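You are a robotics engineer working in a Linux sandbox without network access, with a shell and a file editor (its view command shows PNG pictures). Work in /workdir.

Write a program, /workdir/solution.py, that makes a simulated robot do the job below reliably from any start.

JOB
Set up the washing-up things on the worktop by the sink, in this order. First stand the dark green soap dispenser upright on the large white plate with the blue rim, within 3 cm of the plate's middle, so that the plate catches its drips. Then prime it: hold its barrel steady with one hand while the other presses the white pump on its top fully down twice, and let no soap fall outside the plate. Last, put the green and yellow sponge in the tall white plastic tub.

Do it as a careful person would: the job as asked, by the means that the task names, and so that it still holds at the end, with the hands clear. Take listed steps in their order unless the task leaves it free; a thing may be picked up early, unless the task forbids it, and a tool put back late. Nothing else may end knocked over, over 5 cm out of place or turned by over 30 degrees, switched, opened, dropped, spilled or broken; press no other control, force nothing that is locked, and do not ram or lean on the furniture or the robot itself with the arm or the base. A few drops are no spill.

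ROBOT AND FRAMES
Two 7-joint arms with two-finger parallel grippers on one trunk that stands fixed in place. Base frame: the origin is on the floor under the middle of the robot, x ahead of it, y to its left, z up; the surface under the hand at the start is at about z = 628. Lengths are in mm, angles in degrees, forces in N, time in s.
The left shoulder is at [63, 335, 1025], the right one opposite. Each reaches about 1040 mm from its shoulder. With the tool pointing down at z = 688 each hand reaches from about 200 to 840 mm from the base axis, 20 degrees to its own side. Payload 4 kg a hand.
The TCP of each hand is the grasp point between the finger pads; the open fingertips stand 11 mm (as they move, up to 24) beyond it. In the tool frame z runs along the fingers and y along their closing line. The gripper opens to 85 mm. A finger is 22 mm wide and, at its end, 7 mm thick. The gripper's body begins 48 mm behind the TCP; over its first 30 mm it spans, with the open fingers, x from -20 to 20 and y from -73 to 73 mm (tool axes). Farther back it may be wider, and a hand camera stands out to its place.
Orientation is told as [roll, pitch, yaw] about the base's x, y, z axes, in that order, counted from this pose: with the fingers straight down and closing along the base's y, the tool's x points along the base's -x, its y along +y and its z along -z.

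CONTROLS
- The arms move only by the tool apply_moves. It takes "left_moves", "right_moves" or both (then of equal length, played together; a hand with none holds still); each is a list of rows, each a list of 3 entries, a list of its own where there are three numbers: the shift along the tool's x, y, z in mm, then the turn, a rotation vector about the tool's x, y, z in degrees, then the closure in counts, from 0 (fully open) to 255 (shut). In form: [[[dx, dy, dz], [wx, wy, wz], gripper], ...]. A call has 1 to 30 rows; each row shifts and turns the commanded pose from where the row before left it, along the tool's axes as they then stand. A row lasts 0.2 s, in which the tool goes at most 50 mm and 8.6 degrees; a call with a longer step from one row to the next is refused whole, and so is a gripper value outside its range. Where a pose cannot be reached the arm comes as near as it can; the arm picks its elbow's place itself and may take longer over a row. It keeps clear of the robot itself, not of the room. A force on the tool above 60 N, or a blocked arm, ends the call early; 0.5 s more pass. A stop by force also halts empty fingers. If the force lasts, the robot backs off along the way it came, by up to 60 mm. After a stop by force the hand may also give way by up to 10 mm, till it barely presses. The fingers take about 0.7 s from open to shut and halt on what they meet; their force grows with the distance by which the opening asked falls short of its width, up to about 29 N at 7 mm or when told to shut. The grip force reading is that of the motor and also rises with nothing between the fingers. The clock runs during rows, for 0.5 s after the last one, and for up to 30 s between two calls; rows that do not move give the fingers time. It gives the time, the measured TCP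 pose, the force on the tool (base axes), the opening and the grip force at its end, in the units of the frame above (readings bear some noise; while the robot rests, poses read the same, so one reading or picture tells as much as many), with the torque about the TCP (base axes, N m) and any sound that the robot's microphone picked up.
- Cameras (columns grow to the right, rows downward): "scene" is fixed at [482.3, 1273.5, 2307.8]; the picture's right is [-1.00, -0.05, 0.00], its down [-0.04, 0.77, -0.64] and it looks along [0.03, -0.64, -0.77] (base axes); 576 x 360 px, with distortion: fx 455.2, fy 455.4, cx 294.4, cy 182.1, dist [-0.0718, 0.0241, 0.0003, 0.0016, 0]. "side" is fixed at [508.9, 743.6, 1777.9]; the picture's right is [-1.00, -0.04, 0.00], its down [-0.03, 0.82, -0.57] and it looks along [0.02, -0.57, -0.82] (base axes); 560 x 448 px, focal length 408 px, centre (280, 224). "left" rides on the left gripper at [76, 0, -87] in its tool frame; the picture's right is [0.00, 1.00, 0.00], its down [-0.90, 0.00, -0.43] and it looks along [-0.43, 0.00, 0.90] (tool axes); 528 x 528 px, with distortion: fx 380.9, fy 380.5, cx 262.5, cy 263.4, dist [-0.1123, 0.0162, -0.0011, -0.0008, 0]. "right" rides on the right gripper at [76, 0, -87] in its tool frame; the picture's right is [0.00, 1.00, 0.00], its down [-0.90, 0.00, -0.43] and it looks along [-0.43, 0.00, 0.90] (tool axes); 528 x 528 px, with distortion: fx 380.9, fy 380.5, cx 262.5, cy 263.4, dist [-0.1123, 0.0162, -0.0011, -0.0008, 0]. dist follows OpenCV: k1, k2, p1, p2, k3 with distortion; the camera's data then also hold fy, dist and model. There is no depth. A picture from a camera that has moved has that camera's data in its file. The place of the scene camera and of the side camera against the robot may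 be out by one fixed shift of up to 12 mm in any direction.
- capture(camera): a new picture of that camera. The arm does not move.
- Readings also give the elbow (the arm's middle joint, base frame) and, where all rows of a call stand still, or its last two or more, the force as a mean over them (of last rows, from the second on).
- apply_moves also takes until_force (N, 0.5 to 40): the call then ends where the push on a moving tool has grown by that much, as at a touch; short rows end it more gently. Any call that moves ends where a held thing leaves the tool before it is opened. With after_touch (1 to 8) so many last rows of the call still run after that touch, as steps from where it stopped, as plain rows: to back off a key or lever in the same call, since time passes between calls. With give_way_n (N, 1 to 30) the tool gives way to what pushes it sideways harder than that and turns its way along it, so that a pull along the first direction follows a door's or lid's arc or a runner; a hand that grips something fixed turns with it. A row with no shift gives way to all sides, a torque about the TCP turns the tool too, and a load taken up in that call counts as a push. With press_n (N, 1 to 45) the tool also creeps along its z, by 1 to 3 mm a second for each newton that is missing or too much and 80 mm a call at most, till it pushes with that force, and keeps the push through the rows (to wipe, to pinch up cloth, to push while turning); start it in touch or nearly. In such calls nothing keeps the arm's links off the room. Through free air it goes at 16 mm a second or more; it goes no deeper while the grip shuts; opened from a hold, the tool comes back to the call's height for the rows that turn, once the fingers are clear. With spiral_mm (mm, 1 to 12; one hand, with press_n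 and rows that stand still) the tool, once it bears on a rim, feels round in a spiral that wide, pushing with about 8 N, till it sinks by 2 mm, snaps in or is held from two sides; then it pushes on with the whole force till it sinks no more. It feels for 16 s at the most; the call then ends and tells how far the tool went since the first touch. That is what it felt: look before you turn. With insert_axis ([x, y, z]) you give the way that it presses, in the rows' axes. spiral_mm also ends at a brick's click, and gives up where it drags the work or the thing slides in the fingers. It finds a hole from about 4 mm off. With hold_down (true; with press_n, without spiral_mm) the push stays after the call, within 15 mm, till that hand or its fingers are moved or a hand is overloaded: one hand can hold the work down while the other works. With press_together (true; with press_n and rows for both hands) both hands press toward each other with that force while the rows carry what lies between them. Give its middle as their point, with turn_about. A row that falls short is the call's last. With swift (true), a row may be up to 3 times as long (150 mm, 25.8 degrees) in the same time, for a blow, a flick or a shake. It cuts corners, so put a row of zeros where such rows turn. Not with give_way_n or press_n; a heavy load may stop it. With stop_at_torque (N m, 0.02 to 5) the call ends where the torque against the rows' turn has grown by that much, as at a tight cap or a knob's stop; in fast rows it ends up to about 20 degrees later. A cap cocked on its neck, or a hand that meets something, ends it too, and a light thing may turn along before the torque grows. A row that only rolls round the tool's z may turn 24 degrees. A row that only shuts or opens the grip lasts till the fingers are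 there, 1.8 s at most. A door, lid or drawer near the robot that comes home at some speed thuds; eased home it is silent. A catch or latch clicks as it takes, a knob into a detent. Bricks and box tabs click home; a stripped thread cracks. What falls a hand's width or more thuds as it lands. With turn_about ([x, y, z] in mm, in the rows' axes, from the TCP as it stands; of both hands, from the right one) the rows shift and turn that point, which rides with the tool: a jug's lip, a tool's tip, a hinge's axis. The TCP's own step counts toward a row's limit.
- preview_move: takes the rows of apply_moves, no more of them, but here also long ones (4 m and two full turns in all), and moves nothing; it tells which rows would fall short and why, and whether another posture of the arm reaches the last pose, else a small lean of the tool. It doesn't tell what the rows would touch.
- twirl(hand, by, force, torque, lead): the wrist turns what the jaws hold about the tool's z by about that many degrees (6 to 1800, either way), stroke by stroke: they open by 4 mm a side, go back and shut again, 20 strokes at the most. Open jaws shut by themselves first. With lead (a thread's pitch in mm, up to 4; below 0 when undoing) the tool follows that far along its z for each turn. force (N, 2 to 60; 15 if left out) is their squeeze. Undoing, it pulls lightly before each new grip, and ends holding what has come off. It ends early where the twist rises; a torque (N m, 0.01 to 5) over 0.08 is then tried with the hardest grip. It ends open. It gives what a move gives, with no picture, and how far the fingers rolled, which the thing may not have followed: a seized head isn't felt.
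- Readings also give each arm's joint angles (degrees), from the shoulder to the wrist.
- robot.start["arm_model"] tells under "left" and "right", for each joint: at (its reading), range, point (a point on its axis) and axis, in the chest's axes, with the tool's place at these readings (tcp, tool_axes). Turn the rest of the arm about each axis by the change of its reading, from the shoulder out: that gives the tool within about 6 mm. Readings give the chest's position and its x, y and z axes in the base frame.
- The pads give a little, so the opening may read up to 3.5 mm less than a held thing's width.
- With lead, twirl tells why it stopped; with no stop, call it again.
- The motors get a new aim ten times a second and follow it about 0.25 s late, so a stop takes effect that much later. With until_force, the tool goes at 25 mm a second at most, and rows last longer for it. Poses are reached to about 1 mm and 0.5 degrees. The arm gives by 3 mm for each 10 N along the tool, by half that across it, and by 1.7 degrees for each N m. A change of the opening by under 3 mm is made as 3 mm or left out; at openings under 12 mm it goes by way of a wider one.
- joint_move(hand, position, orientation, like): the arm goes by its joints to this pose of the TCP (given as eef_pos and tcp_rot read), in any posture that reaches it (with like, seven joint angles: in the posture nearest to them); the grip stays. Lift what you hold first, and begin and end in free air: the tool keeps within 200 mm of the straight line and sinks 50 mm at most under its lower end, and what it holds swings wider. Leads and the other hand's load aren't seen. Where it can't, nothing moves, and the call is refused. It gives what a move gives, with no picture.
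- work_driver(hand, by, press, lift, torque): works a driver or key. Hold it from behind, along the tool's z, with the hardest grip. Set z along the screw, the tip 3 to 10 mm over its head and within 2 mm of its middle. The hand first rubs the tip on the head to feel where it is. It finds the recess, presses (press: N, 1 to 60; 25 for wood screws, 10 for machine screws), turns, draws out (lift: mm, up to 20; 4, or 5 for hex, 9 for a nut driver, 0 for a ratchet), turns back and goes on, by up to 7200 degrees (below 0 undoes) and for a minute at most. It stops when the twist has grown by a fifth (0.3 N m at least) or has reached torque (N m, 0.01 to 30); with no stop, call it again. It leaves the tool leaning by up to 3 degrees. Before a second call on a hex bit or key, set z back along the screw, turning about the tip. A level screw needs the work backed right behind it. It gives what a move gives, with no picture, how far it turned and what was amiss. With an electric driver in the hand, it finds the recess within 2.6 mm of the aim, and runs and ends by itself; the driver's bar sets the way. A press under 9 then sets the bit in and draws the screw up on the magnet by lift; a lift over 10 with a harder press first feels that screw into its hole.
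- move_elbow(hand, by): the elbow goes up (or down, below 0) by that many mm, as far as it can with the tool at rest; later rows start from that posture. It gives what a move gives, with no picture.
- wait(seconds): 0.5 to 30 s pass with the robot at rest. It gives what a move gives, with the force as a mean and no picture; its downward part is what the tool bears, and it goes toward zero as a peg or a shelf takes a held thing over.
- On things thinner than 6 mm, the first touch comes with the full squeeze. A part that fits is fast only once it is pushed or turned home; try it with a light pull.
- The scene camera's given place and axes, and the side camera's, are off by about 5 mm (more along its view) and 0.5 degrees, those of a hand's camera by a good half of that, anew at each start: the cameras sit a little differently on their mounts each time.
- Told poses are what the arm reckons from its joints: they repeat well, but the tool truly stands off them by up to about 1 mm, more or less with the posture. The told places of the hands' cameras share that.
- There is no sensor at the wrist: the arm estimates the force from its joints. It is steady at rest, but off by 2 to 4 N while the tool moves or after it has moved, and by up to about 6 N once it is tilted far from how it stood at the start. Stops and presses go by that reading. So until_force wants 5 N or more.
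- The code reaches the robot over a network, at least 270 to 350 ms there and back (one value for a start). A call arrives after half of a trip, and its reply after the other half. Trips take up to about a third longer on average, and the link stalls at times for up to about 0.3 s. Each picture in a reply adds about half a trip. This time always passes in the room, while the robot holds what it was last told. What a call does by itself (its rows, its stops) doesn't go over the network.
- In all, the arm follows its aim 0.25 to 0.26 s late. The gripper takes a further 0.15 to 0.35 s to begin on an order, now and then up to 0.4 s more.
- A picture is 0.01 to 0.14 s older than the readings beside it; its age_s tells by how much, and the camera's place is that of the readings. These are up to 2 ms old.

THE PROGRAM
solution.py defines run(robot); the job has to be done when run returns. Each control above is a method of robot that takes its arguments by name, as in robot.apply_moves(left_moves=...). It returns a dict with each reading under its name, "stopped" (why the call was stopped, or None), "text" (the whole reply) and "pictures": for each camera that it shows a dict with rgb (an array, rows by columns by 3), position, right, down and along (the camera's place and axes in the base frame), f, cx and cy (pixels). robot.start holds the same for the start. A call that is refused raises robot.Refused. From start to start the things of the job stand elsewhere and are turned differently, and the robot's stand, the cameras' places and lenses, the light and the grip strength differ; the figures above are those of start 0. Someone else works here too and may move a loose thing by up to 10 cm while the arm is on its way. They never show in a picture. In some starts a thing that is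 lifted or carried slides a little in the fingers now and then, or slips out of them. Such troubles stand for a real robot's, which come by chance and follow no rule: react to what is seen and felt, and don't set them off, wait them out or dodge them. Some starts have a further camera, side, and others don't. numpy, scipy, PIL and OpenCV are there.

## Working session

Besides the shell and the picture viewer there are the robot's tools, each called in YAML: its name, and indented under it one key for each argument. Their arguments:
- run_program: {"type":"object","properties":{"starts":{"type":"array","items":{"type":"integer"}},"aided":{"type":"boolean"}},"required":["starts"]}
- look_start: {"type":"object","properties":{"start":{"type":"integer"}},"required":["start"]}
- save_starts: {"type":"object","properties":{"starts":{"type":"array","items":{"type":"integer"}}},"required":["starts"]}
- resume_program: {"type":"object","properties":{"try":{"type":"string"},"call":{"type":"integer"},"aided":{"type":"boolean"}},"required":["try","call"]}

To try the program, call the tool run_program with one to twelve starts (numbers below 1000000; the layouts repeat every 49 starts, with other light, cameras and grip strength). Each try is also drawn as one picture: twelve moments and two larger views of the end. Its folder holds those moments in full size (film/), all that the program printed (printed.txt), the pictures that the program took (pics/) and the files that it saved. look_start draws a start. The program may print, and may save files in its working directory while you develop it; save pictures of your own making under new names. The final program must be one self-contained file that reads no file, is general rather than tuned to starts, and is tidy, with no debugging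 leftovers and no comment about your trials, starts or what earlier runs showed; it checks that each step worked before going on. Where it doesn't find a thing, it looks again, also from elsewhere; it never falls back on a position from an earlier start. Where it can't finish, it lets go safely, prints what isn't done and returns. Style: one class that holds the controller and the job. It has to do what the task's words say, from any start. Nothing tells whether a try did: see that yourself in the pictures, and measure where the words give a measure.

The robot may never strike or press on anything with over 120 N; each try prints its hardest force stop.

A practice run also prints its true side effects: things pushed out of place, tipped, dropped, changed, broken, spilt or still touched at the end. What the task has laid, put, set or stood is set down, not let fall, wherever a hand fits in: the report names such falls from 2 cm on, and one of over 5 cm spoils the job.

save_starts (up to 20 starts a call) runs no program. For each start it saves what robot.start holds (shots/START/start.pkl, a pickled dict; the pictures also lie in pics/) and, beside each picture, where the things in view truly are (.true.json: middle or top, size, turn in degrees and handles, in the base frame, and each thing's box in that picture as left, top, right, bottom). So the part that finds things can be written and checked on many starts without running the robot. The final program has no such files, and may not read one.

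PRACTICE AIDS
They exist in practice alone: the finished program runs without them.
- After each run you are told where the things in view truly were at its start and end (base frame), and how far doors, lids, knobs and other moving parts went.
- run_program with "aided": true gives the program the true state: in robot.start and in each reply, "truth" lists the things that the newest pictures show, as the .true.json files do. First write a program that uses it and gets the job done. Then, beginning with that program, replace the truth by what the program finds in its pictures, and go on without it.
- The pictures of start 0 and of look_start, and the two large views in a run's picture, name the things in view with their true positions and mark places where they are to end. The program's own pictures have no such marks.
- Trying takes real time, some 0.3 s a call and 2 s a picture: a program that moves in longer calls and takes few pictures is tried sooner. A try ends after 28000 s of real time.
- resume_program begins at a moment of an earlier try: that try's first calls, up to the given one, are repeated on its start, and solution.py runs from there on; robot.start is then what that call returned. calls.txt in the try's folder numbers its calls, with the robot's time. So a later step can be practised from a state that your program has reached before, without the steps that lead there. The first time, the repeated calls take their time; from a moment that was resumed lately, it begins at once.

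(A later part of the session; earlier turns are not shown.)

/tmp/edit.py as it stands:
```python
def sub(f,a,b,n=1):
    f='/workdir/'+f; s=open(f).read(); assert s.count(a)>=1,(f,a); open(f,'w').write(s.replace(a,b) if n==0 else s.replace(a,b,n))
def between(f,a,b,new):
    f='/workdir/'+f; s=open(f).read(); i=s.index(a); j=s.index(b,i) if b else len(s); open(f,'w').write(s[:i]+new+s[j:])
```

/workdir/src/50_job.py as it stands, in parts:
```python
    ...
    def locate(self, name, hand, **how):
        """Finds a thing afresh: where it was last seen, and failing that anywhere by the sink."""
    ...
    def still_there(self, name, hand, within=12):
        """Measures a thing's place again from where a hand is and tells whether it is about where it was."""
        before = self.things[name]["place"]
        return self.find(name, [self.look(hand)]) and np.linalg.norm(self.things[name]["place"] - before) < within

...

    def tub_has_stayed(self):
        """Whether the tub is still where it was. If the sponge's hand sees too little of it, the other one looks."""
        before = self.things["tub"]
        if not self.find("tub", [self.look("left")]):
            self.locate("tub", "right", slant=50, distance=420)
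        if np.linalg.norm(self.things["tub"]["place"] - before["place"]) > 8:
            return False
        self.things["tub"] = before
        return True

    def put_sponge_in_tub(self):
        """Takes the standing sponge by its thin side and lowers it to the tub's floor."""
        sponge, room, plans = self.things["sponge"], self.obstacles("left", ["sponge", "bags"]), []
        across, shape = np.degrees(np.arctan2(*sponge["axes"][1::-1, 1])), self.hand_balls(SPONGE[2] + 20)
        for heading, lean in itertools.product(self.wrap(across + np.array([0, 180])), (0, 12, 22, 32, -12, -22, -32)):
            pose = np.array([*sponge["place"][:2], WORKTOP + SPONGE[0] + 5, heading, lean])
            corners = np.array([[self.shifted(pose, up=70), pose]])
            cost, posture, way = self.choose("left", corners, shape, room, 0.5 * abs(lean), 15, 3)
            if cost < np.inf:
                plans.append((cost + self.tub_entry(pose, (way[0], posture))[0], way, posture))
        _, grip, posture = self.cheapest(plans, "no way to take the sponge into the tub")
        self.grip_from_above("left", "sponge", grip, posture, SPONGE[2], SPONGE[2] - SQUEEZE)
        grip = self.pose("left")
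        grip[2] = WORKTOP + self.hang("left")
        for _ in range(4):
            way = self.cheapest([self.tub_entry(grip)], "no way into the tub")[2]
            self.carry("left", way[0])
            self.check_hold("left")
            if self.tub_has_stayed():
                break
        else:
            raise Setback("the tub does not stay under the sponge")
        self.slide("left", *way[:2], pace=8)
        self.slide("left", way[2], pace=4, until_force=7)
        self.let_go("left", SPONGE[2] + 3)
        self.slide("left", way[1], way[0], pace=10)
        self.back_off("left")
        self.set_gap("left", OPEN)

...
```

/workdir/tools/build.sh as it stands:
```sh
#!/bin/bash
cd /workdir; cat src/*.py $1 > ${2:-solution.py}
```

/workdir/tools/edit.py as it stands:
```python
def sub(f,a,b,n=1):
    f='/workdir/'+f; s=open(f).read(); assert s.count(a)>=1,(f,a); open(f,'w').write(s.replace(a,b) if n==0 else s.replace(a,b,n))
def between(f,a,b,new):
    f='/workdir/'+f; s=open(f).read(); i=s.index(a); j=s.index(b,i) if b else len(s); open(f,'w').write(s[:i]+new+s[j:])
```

View /workdir/runs/026_start1004/film.png

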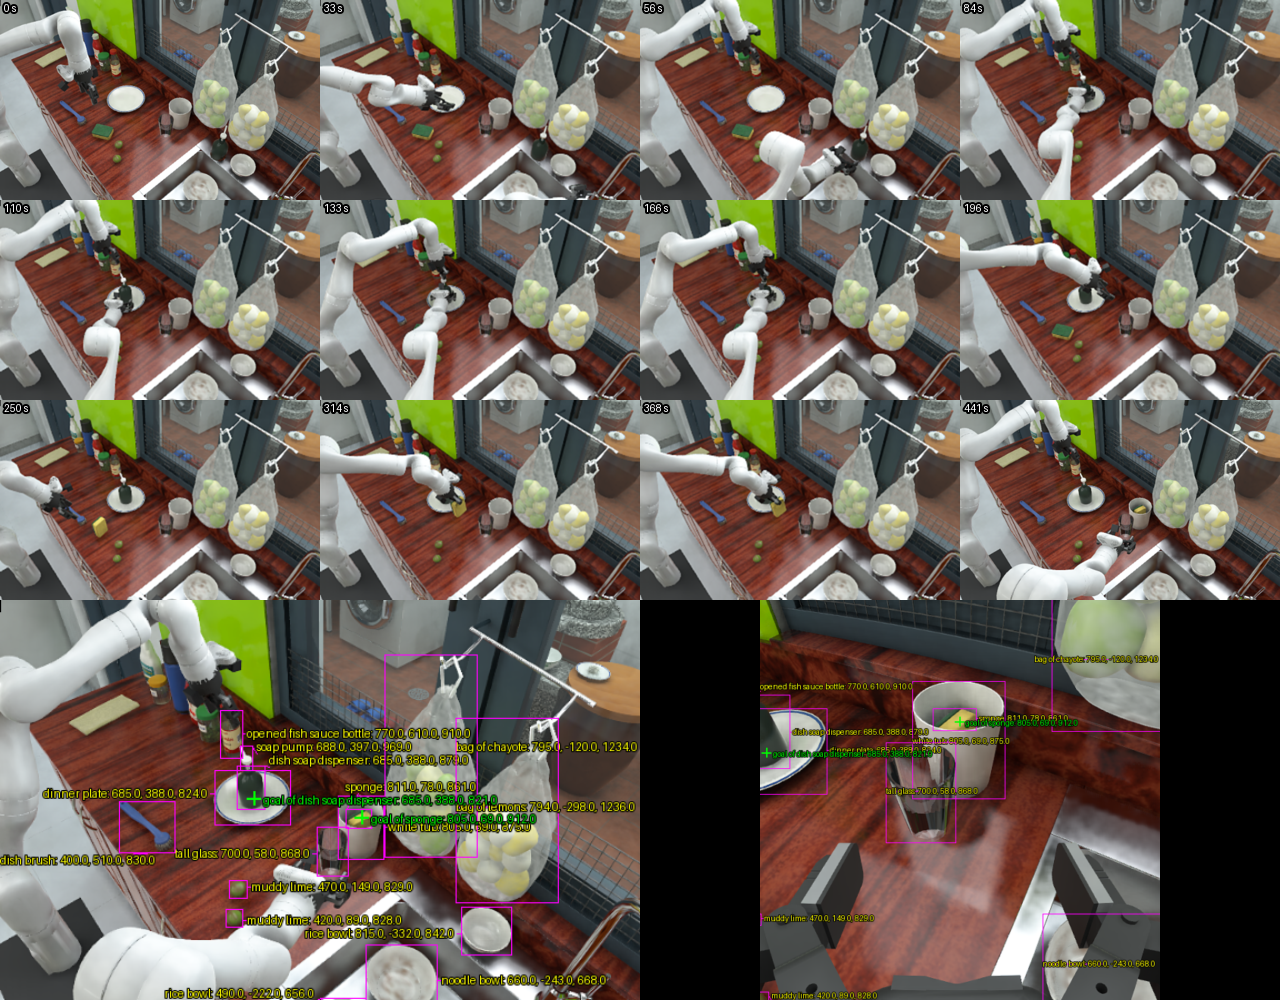

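```bash
cd /workdir; sed -n '85,210p' runs/026_start1004/calls.txt | cut -c1-60 | awk '{printf "%s | ", $0} END{print ""}' | cut -c1-4000; ls runs/026_start1004 runs/026_start1004/pics | tr '\n' ' '; python tools/off.py 24; cat tools/dbg.py
```

```text
85 170.7 s apply_moves | 86 173.0 s wait | 87 175.9 s wait | 88 177.4 s apply_moves | 89 178.8 s apply_moves | 90 181.0 s apply_moves | 91 183.1 s apply_moves | 92 184.9 s joint_move | 93 185.2 s capture | 94 189.2 s joint_move | 95 192.5 s joint_move | 96 196.1 s joint_move | 97 196.5 s capture | 98 200.1 s joint_move | 99 203.3 s joint_move | 100 203.6 s capture | 101 209.0 s joint_move | 102 209.4 s capture | 103 211.4 s apply_moves | 104 214.1 s apply_moves | 105 216.5 s apply_moves | 106 218.1 s apply_moves | 107 218.5 s capture | 108 223.8 s apply_moves | 109 227.6 s apply_moves | 110 228.0 s capture | 111 231.5 s apply_moves | 112 233.2 s apply_moves | 113 235.4 s apply_moves | 114 236.4 s apply_moves | 115 239.4 s joint_move | 116 243.2 s joint_move | 117 246.8 s joint_move | 118 247.2 s capture | 119 250.3 s joint_move | 120 250.7 s capture | 121 255.1 s joint_move | 122 255.4 s capture | 123 257.6 s apply_moves | 124 260.0 s apply_moves | 125 262.2 s apply_moves | 126 263.8 s apply_moves | 127 264.2 s capture | 128 268.6 s apply_moves | 129 271.3 s apply_moves | 130 271.7 s capture | 131 272.4 s capture | 132 276.6 s apply_moves | 133 279.5 s apply_moves | 134 281.8 s apply_moves | 135 283.6 s apply_moves | 136 284.7 s apply_moves | 137 288.2 s joint_move | 138 292.1 s joint_move | 139 292.5 s capture | 140 296.2 s joint_move | 141 296.6 s capture | 142 300.8 s joint_move | 143 301.1 s capture | 144 303.4 s apply_moves | 145 305.8 s apply_moves | 146 307.5 s apply_moves | 147 309.2 s apply_moves | 148 309.6 s capture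 | 149 314.1 s apply_moves | 150 317.1 s apply_moves | 151 317.5 s capture | 152 318.1 s capture | 153 322.6 s apply_moves | 154 325.5 s apply_moves | 155 327.8 s apply_moves | 156 329.9 s apply_moves | 157 330.9 s apply_moves | 158 334.2 s joint_move | 159 338.2 s joint_move | 160 338.6 s capture | 161 342.3 s joint_move | 162 342.6 s capture | 163 346.8 s joint_move | 164 347.1 s capture | 165 349.4 s apply_moves | 166 351.9 s apply_moves | 167 353.5 s apply_moves | 168 355.2 s apply_moves | 169 355.6 s capture | 170 360.0 s apply_moves | 171 363.0 s apply_moves | 172 363.4 s capture | 173 364.1 s capture | 174 368.5 s apply_moves | 175 371.2 s apply_moves | 176 373.5 s apply_moves | 177 375.3 s apply_moves | 178 376.4 s apply_moves | 179 379.7 s joint_move | 180 383.7 s joint_move | 181 384.0 s capture | 182 387.7 s joint_move | 183 388.1 s capture | 184 391.9 s joint_move | 185 392.3 s capture | 186 394.9 s apply_moves | 187 397.7 s apply_moves | 188 399.8 s apply_moves | 189 401.5 s apply_moves | 190 401.9 s capture | 191 406.4 s apply_moves | 192 409.2 s apply_moves | 193 409.5 s capture | 194 410.2 s capture | 195 413.6 s joint_move | 196 416.8 s joint_move | 197 417.1 s capture | 198 420.4 s apply_moves | 199 423.3 s apply_moves | 200 426.2 s apply_moves | 201 427.6 s apply_moves | 202 431.5 s apply_moves | 203 433.5 s apply_moves | 204 436.2 s joint_move | 205 436.6 s capture | 206 440.6 s joint_move | 207 441.0 s capture | 
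runs/026_start1004: calls.txt film film.png pics printed.txt solution.py  runs/026_start1004/pics: 000_left.json 000_left.png 000_right.json 000_right.png 000_scene.json 000_scene.png 000_side.json 000_side.png 005_left.json 005_left.png 008_left.json 008_left.png 012_left.json 012_left.png 017_right.json 017_right.png 020_right.json 020_right.png 024_left.json 024_left.png 027_right.json 027_right.png 032_right.json 032_right.png 041_left.json 041_left.png 042_right.json 042_right.png 054_left.json 054_left.png 062_left.json 062_left.png 067_right.json 067_right.png 116_left.json 116_left.png 122_left.json 122_left.png 125_left.json 125_left.png 128_left.json 128_left.png 133_left.json 133_left.png 137_left.json 137_left.png 146_left.json 146_left.png 149_left.json 149_left.png 151_left.json 151_left.png 157_left.json 157_left.png 160_left.json 160_left.png 161_left.json 161_left.png 170_left.json 170_left.png 173_left.json 173_left.png 175_left.json 175_left.png 180_left.json 180_left.png 184_left.json 184_left.png 185_left.json 185_left.png 194_left.json 194_left.png 196_left.json 196_left.png 198_left.json 198_left.png 204_left.json 204_left.png 207_left.json 207_left.png 208_left.json 208_left.png 217_left.json 217_left.png 219_left.json 219_left.png 222_left.json 222_left.png 227_left.json 227_left.png 231_left.json 231_left.png 232_left.json 232_left.png 235_right.json 235_right.png 244_left.json 244_left.png 246_left.json 246_left.png 24 ok 73 10s d[3 70] >[42 70]o0 d[48 70] P[0 10] >[48 70]o0 s[-57 -38] >[-77 52]z2,d34 s[13 22] >[-17 22]z9,d415


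class Logged(WashingUp):
    def __init__(self, robot):
        super().__init__(robot)
        self.trace = open("trace.txt", "w")
        self.n = 0
        np.set_printoptions(precision=1, suppress=True, linewidth=200)

    def say(self, *a):
        print(*a, file=self.trace, flush=True)

    def call(self, control, **arguments):
        import sys
        stopped = super().call(control, **arguments)
        hand = arguments.get("hand") or ("right" if "right_moves" in arguments else "left")
        f = sys._getframe(1); names = []
        while f and len(names) < 3:
            names.append(f.f_code.co_name); f = f.f_back
        d = self.state
        self.say(d["time"], "/".join(names[::-1]), hand[0], self.pose(hand), "F", d[hand + "_wrist_force"], "g", d[hand + "_finger_gap"],
                 d[hand + "_grip_force"], "q", np.round(self.joints(hand)).astype(int), stopped or "",
                 " ".join(l for l in d["text"].splitlines() if "sound" in l.lower() or "heard" in l.lower()))
        return stopped

    def view(self, hand, picture):
        import pickle
        self.n += 1
        pickle.dump((hand, picture, {k: v for k, v in self.state.items() if k != "pictures"}, self.things, self.corner, None, self.held,
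                     {h: MOUNTS[self.mount_score[h].argmax()] for h in HANDS}), open(f"look{self.n:02d}.pkl", "wb"))
        self.say("look", self.n, hand)
        return super().view(hand, picture)

    def fit(self, *a):
        r = super().fit(*a)
        self.scores = [*getattr(self, "scores", []), round(float(r[0]), 2)]
        return r

    def find(self, name, views):
        self.scores = []
        found = super().find(name, views)
        t = self.things.get(name, {})
        self.say("  find", name, found, t.get("place"), self.scores,
                 (round(np.degrees(np.arctan2(*t["axes"][1::-1, 0]))), t["axes"][2]) if "axes" in t else "")
        return found


    def find_on_plate(self, view):
        t = super().find_on_plate(view)
        self.say("  on plate", t and (t["place"], self.scores[-1], round(np.degrees(np.arctan2(*t["axes"][1::-1, 0])))))
        return t


    def recover(self):
        import sys, traceback
        tb = sys.exc_info()[2]
        self.say("RECOVER", sys.exc_info()[1], "/".join(f.name for f in traceback.extract_tb(tb)[1:]))
        super().recover()

    def check_hold(self, hand):
        good = super().check_hold(hand)
        h = self.held[hand]
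        self.say("  slip", h["slip"], round(self.match([self.last_view[hand]], self.parts(h["name"], self.things[h["name"]])[:5]), 2), "hang", round(self.hang(hand), 1), good)
        return good


def run(robot):
    Logged(robot).run()
```

```bash
cd /workdir; python - <<'EOF'
from PIL import Image
ims=[Image.open(f'runs/026_start1004/pics/{n}.png').convert('RGB').resize((400,400)) for n in ('161_left','232_left','235_right')]
o=Image.new('RGB',(1200,400))
for i,m in enumerate(ims): o.paste(m,(400*i,0))
o.save('out/a.png')
EOF
tools/build.sh tools/dbg.py
```

```text
(no output)
```

View /workdir/out/a.png

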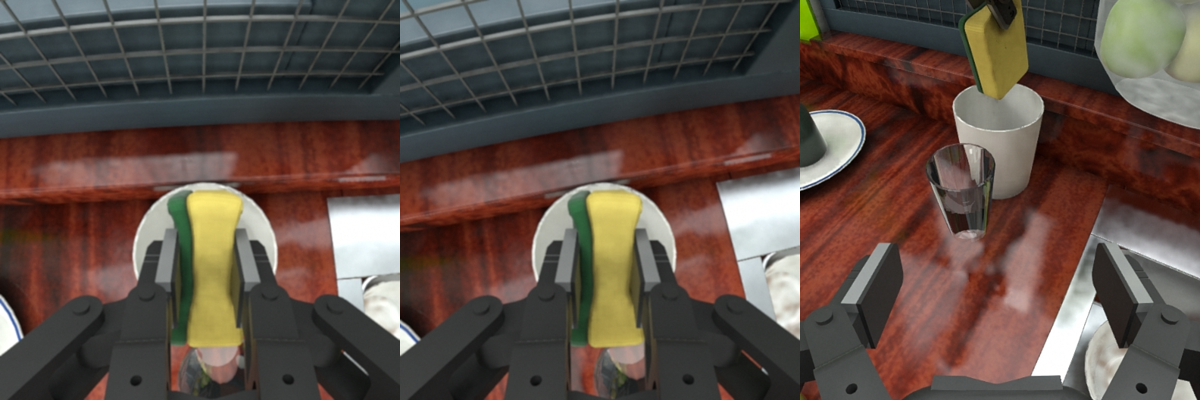

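run_program:
  starts: [1004]

```text
start 1004: the program ran to its end; ended at 381 s after 179 calls; force stops 0; side effects: none; picture: runs/027_start1004/film.png
truly, at the start (base frame, mm): dish soap dispenser middle [801.0, -206.0, 875.0], turned 116.0 degrees; dinner plate middle [685.0, 388.0, 824.0], turned -45.0 degrees; soap pump middle [809.0, -202.0, 965.0], slid to -0.0 (shut 0.0, open 14.0); sponge middle [455.0, 273.0, 826.0]; white tub middle [805.0, 69.0, 875.0], turned -90.0 degrees; muddy lime middle [470.0, 149.0, 829.0], turned -90.0 degrees; muddy lime middle [420.0, 89.0, 828.0], turned -90.0 degrees; sink tap spout middle [742.0, -562.0, 1154.0], turned to 0.0 degrees (shut 0.0, open 60.0); dish brush middle [400.0, 510.0, 830.0], turned -85.0 degrees; tall glass middle [700.0, 58.0, 868.0], turned -90.0 degrees
truly, at the end (base frame, mm): dish soap dispenser middle [685.0, 388.0, 879.0], turned 164.0 degrees; dinner plate middle [685.0, 388.0, 824.0], turned -45.0 degrees; soap pump middle [687.0, 397.0, 969.0], slid to -0.0 (shut 0.0, open 14.0); sponge middle [815.0, 67.0, 861.0]; white tub middle [805.0, 69.0, 875.0], turned -90.0 degrees; tall glass middle [700.0, 58.0, 868.0], turned -90.0 degrees; bag of chayote middle [795.0, -120.0, 1234.0], turned -90.0 degrees; muddy lime middle [420.0, 89.0, 828.0], turned -90.0 degrees; opened fish sauce bottle cap middle [770.0, 610.0, 1004.0], turned -90.0 degrees; muddy lime middle [470.0, 149.0, 829.0], turned -90.0 degrees; bag of lemons middle [794.0, -298.0, 1236.0], turned -90.0 degrees; opened fish sauce bottle middle [770.0, 610.0, 910.0], turned -90.0 degrees; dish brush middle [400.0, 510.0, 830.0], turned -85.0 degrees; rice bowl middle [815.0, -332.0, 842.0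], turned -90.0 degrees; rice bowl middle [490.0, -222.0, 656.0], turned -90.0 degrees; noodle bowl middle [660.0, -243.0, 668.0], turned -90.0 degrees
truly, parts that move: soap pump slides from 0 (shut) to 14 (open) mm: -0 at the start, -0 to 14 on the way, -0 at the end; sink tap spout turns from 0 (shut) to 60 (open) degrees: 0 at the start, 0 to 0 on the way, 0 at the end; sink tap lever turns from 0 (shut) to 40 (open) degrees: -0 at the start, -0 to -0 on the way, -0 at the end; top window-side drawer slides from 0 (shut) to 360 (open) mm: -0 at the start, -0 to -0 on the way, -0 at the end
Stroke 1: the pump went down by 14.6 mm, to its stop.
Stroke 2: the pump went down by 14.2 mm, to its stop.
Setback: no way into the tub.
Setback: no way into the tub.
Done: the primed dispenser stands 1 mm from the plate's middle, and the sponge is in the tub.
```

```bash
cd /workdir; grep -n "find tub\|RECOVER\|slip" runs/027_start1004/trace.txt | cut -c1-200; grep -h -B3 "find tub" runs/02[1-5]_*/trace.txt | grep -A3 "slip" | grep "find tub" | awk '{print $3, $(NF)}' | tr '\n' ' '
```

```text
20:  find tub True [804.7  70.2 810. ] [0.79] 
36:  slip [ 1.   0.9 -0.2] 0.87 hang 64.1 True
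46:  slip [1.4 0.6 0.5] 0.85 hang 63.7 True
111:  find tub True [804.7  69.6 810. ] [0.91] 
124:  slip [-1.6  8.5  3.6] 0.64 hang 39.8 True
128:  slip [-0.1 12.3  8.9] 0.78 hang 76.8 False
137:  find tub True [804.4  69.3 810. ] [0.91] 
149:  slip [-2.8  3.3  0.8] 0.81 hang 102.6 True
153:  slip [-3.2  3.4  1. ] 0.81 hang 107.5 True
155:  find tub True [797.7 -82.7 810. ] [0.57] 
156:RECOVER no way into the tub stow_sponge/put_sponge_in_tub/cheapest
165:  find tub True [804.7  69.5 810. ] [0.9] 
177:  slip [-2.1  3.   0.5] 0.8 hang 101.6 True
181:  slip [-3.2  3.8  0.8] 0.81 hang 107.7 True
183:  find tub True [796.5 -82.  810. ] [0.57] 
184:RECOVER no way into the tub stow_sponge/put_sponge_in_tub/cheapest
193:  find tub True [804.6  69.5 810. ] [0.9] 
205:  slip [-1.7  3.4  0.3] 0.81 hang 101.9 True
209:  slip [-0.1  3.   0.2] 0.78 hang 105.4 True
211:  find tub False [804.6  69.5 810. ] [0.52] 
215:  find tub True [806.3  71.  810. ] [0.78] 
224:  find tub True [804.7  69.6 810. ] [0.71] 
True 0.75 True 0.84 True 0.84 True 0.78 True 0.81 True 0.78 True 0.75 False 0.91 True 0.71 False 0.92 True 0.79 True 0.81 True 0.8 True 0.75 True 0.7 True 0.8 True 0.77 True 0.8 True 0.73 True 0.83 True 0.81 True 0.83 False 0.92 False 0.92 True 0.85 True 0.79 True 0.8 True 0.82 False 0.92 True 0.77 True [0.77] True [0.82] False [0.44] True [0.72] True [0.56] True [0.69] False [0.46] False [0.48] True [0.8] True [0.82] False [0.47] True [0.82] True [0.8] False [0.0] False [0.45] True [0.76] True [0.59] True [0.78] True [0.75] True [0.82] False [0.0] 
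```

```bash
cd /workdir/tools; cat > e.py <<'EOF'
from edit import *
between('src/50_job.py','    def tub_has_stayed(self):','    def put_sponge_in_tub(self):','''    def tub_has_stayed(self):
        """Whether the tub is still where it was. The held sponge hides much of it, so in doubt the other hand looks."""
        before = self.things["tub"]
        if not self.still_there("tub", "left", 8):
            self.things["tub"] = before
            self.locate("tub", "right", slant=50, distance=420)
            if np.linalg.norm(self.things["tub"]["place"] - before["place"]) > 8:
                return False
        self.things["tub"] = before
        return True

''')
EOF
python e.py; cd ..; tools/build.sh tools/dbg.py; grep -n -A14 "def tub_has_stayed" solution.py; grep -c "def put_sponge_in_tub" solution.py; awk 'length>120' src/*.py | wc -l
```

```text
1399:    def tub_has_stayed(self):
1400-        """Whether the tub is still where it was. The held sponge hides much of it, so in doubt the other hand looks."""
1401-        before = self.things["tub"]
1402-        if not self.still_there("tub", "left", 8):
1403-            self.things["tub"] = before
1404-            self.locate("tub", "right", slant=50, distance=420)
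1405-            if np.linalg.norm(self.things["tub"]["place"] - before["place"]) > 8:
1406-                return False
1407-        self.things["tub"] = before
1408-        return True
1409-
1410-    def put_sponge_in_tub(self):
1411-        """Takes the standing sponge by its thin side and lowers it to the tub's floor."""
1412-        sponge, room, plans = self.things["sponge"], self.obstacles("left", ["sponge", "bags"]), []
1413-        across, shape = np.degrees(np.arctan2(*sponge["axes"][1::-1, 1])), self.hand_balls(SPONGE[2] + 20)
1
0
```

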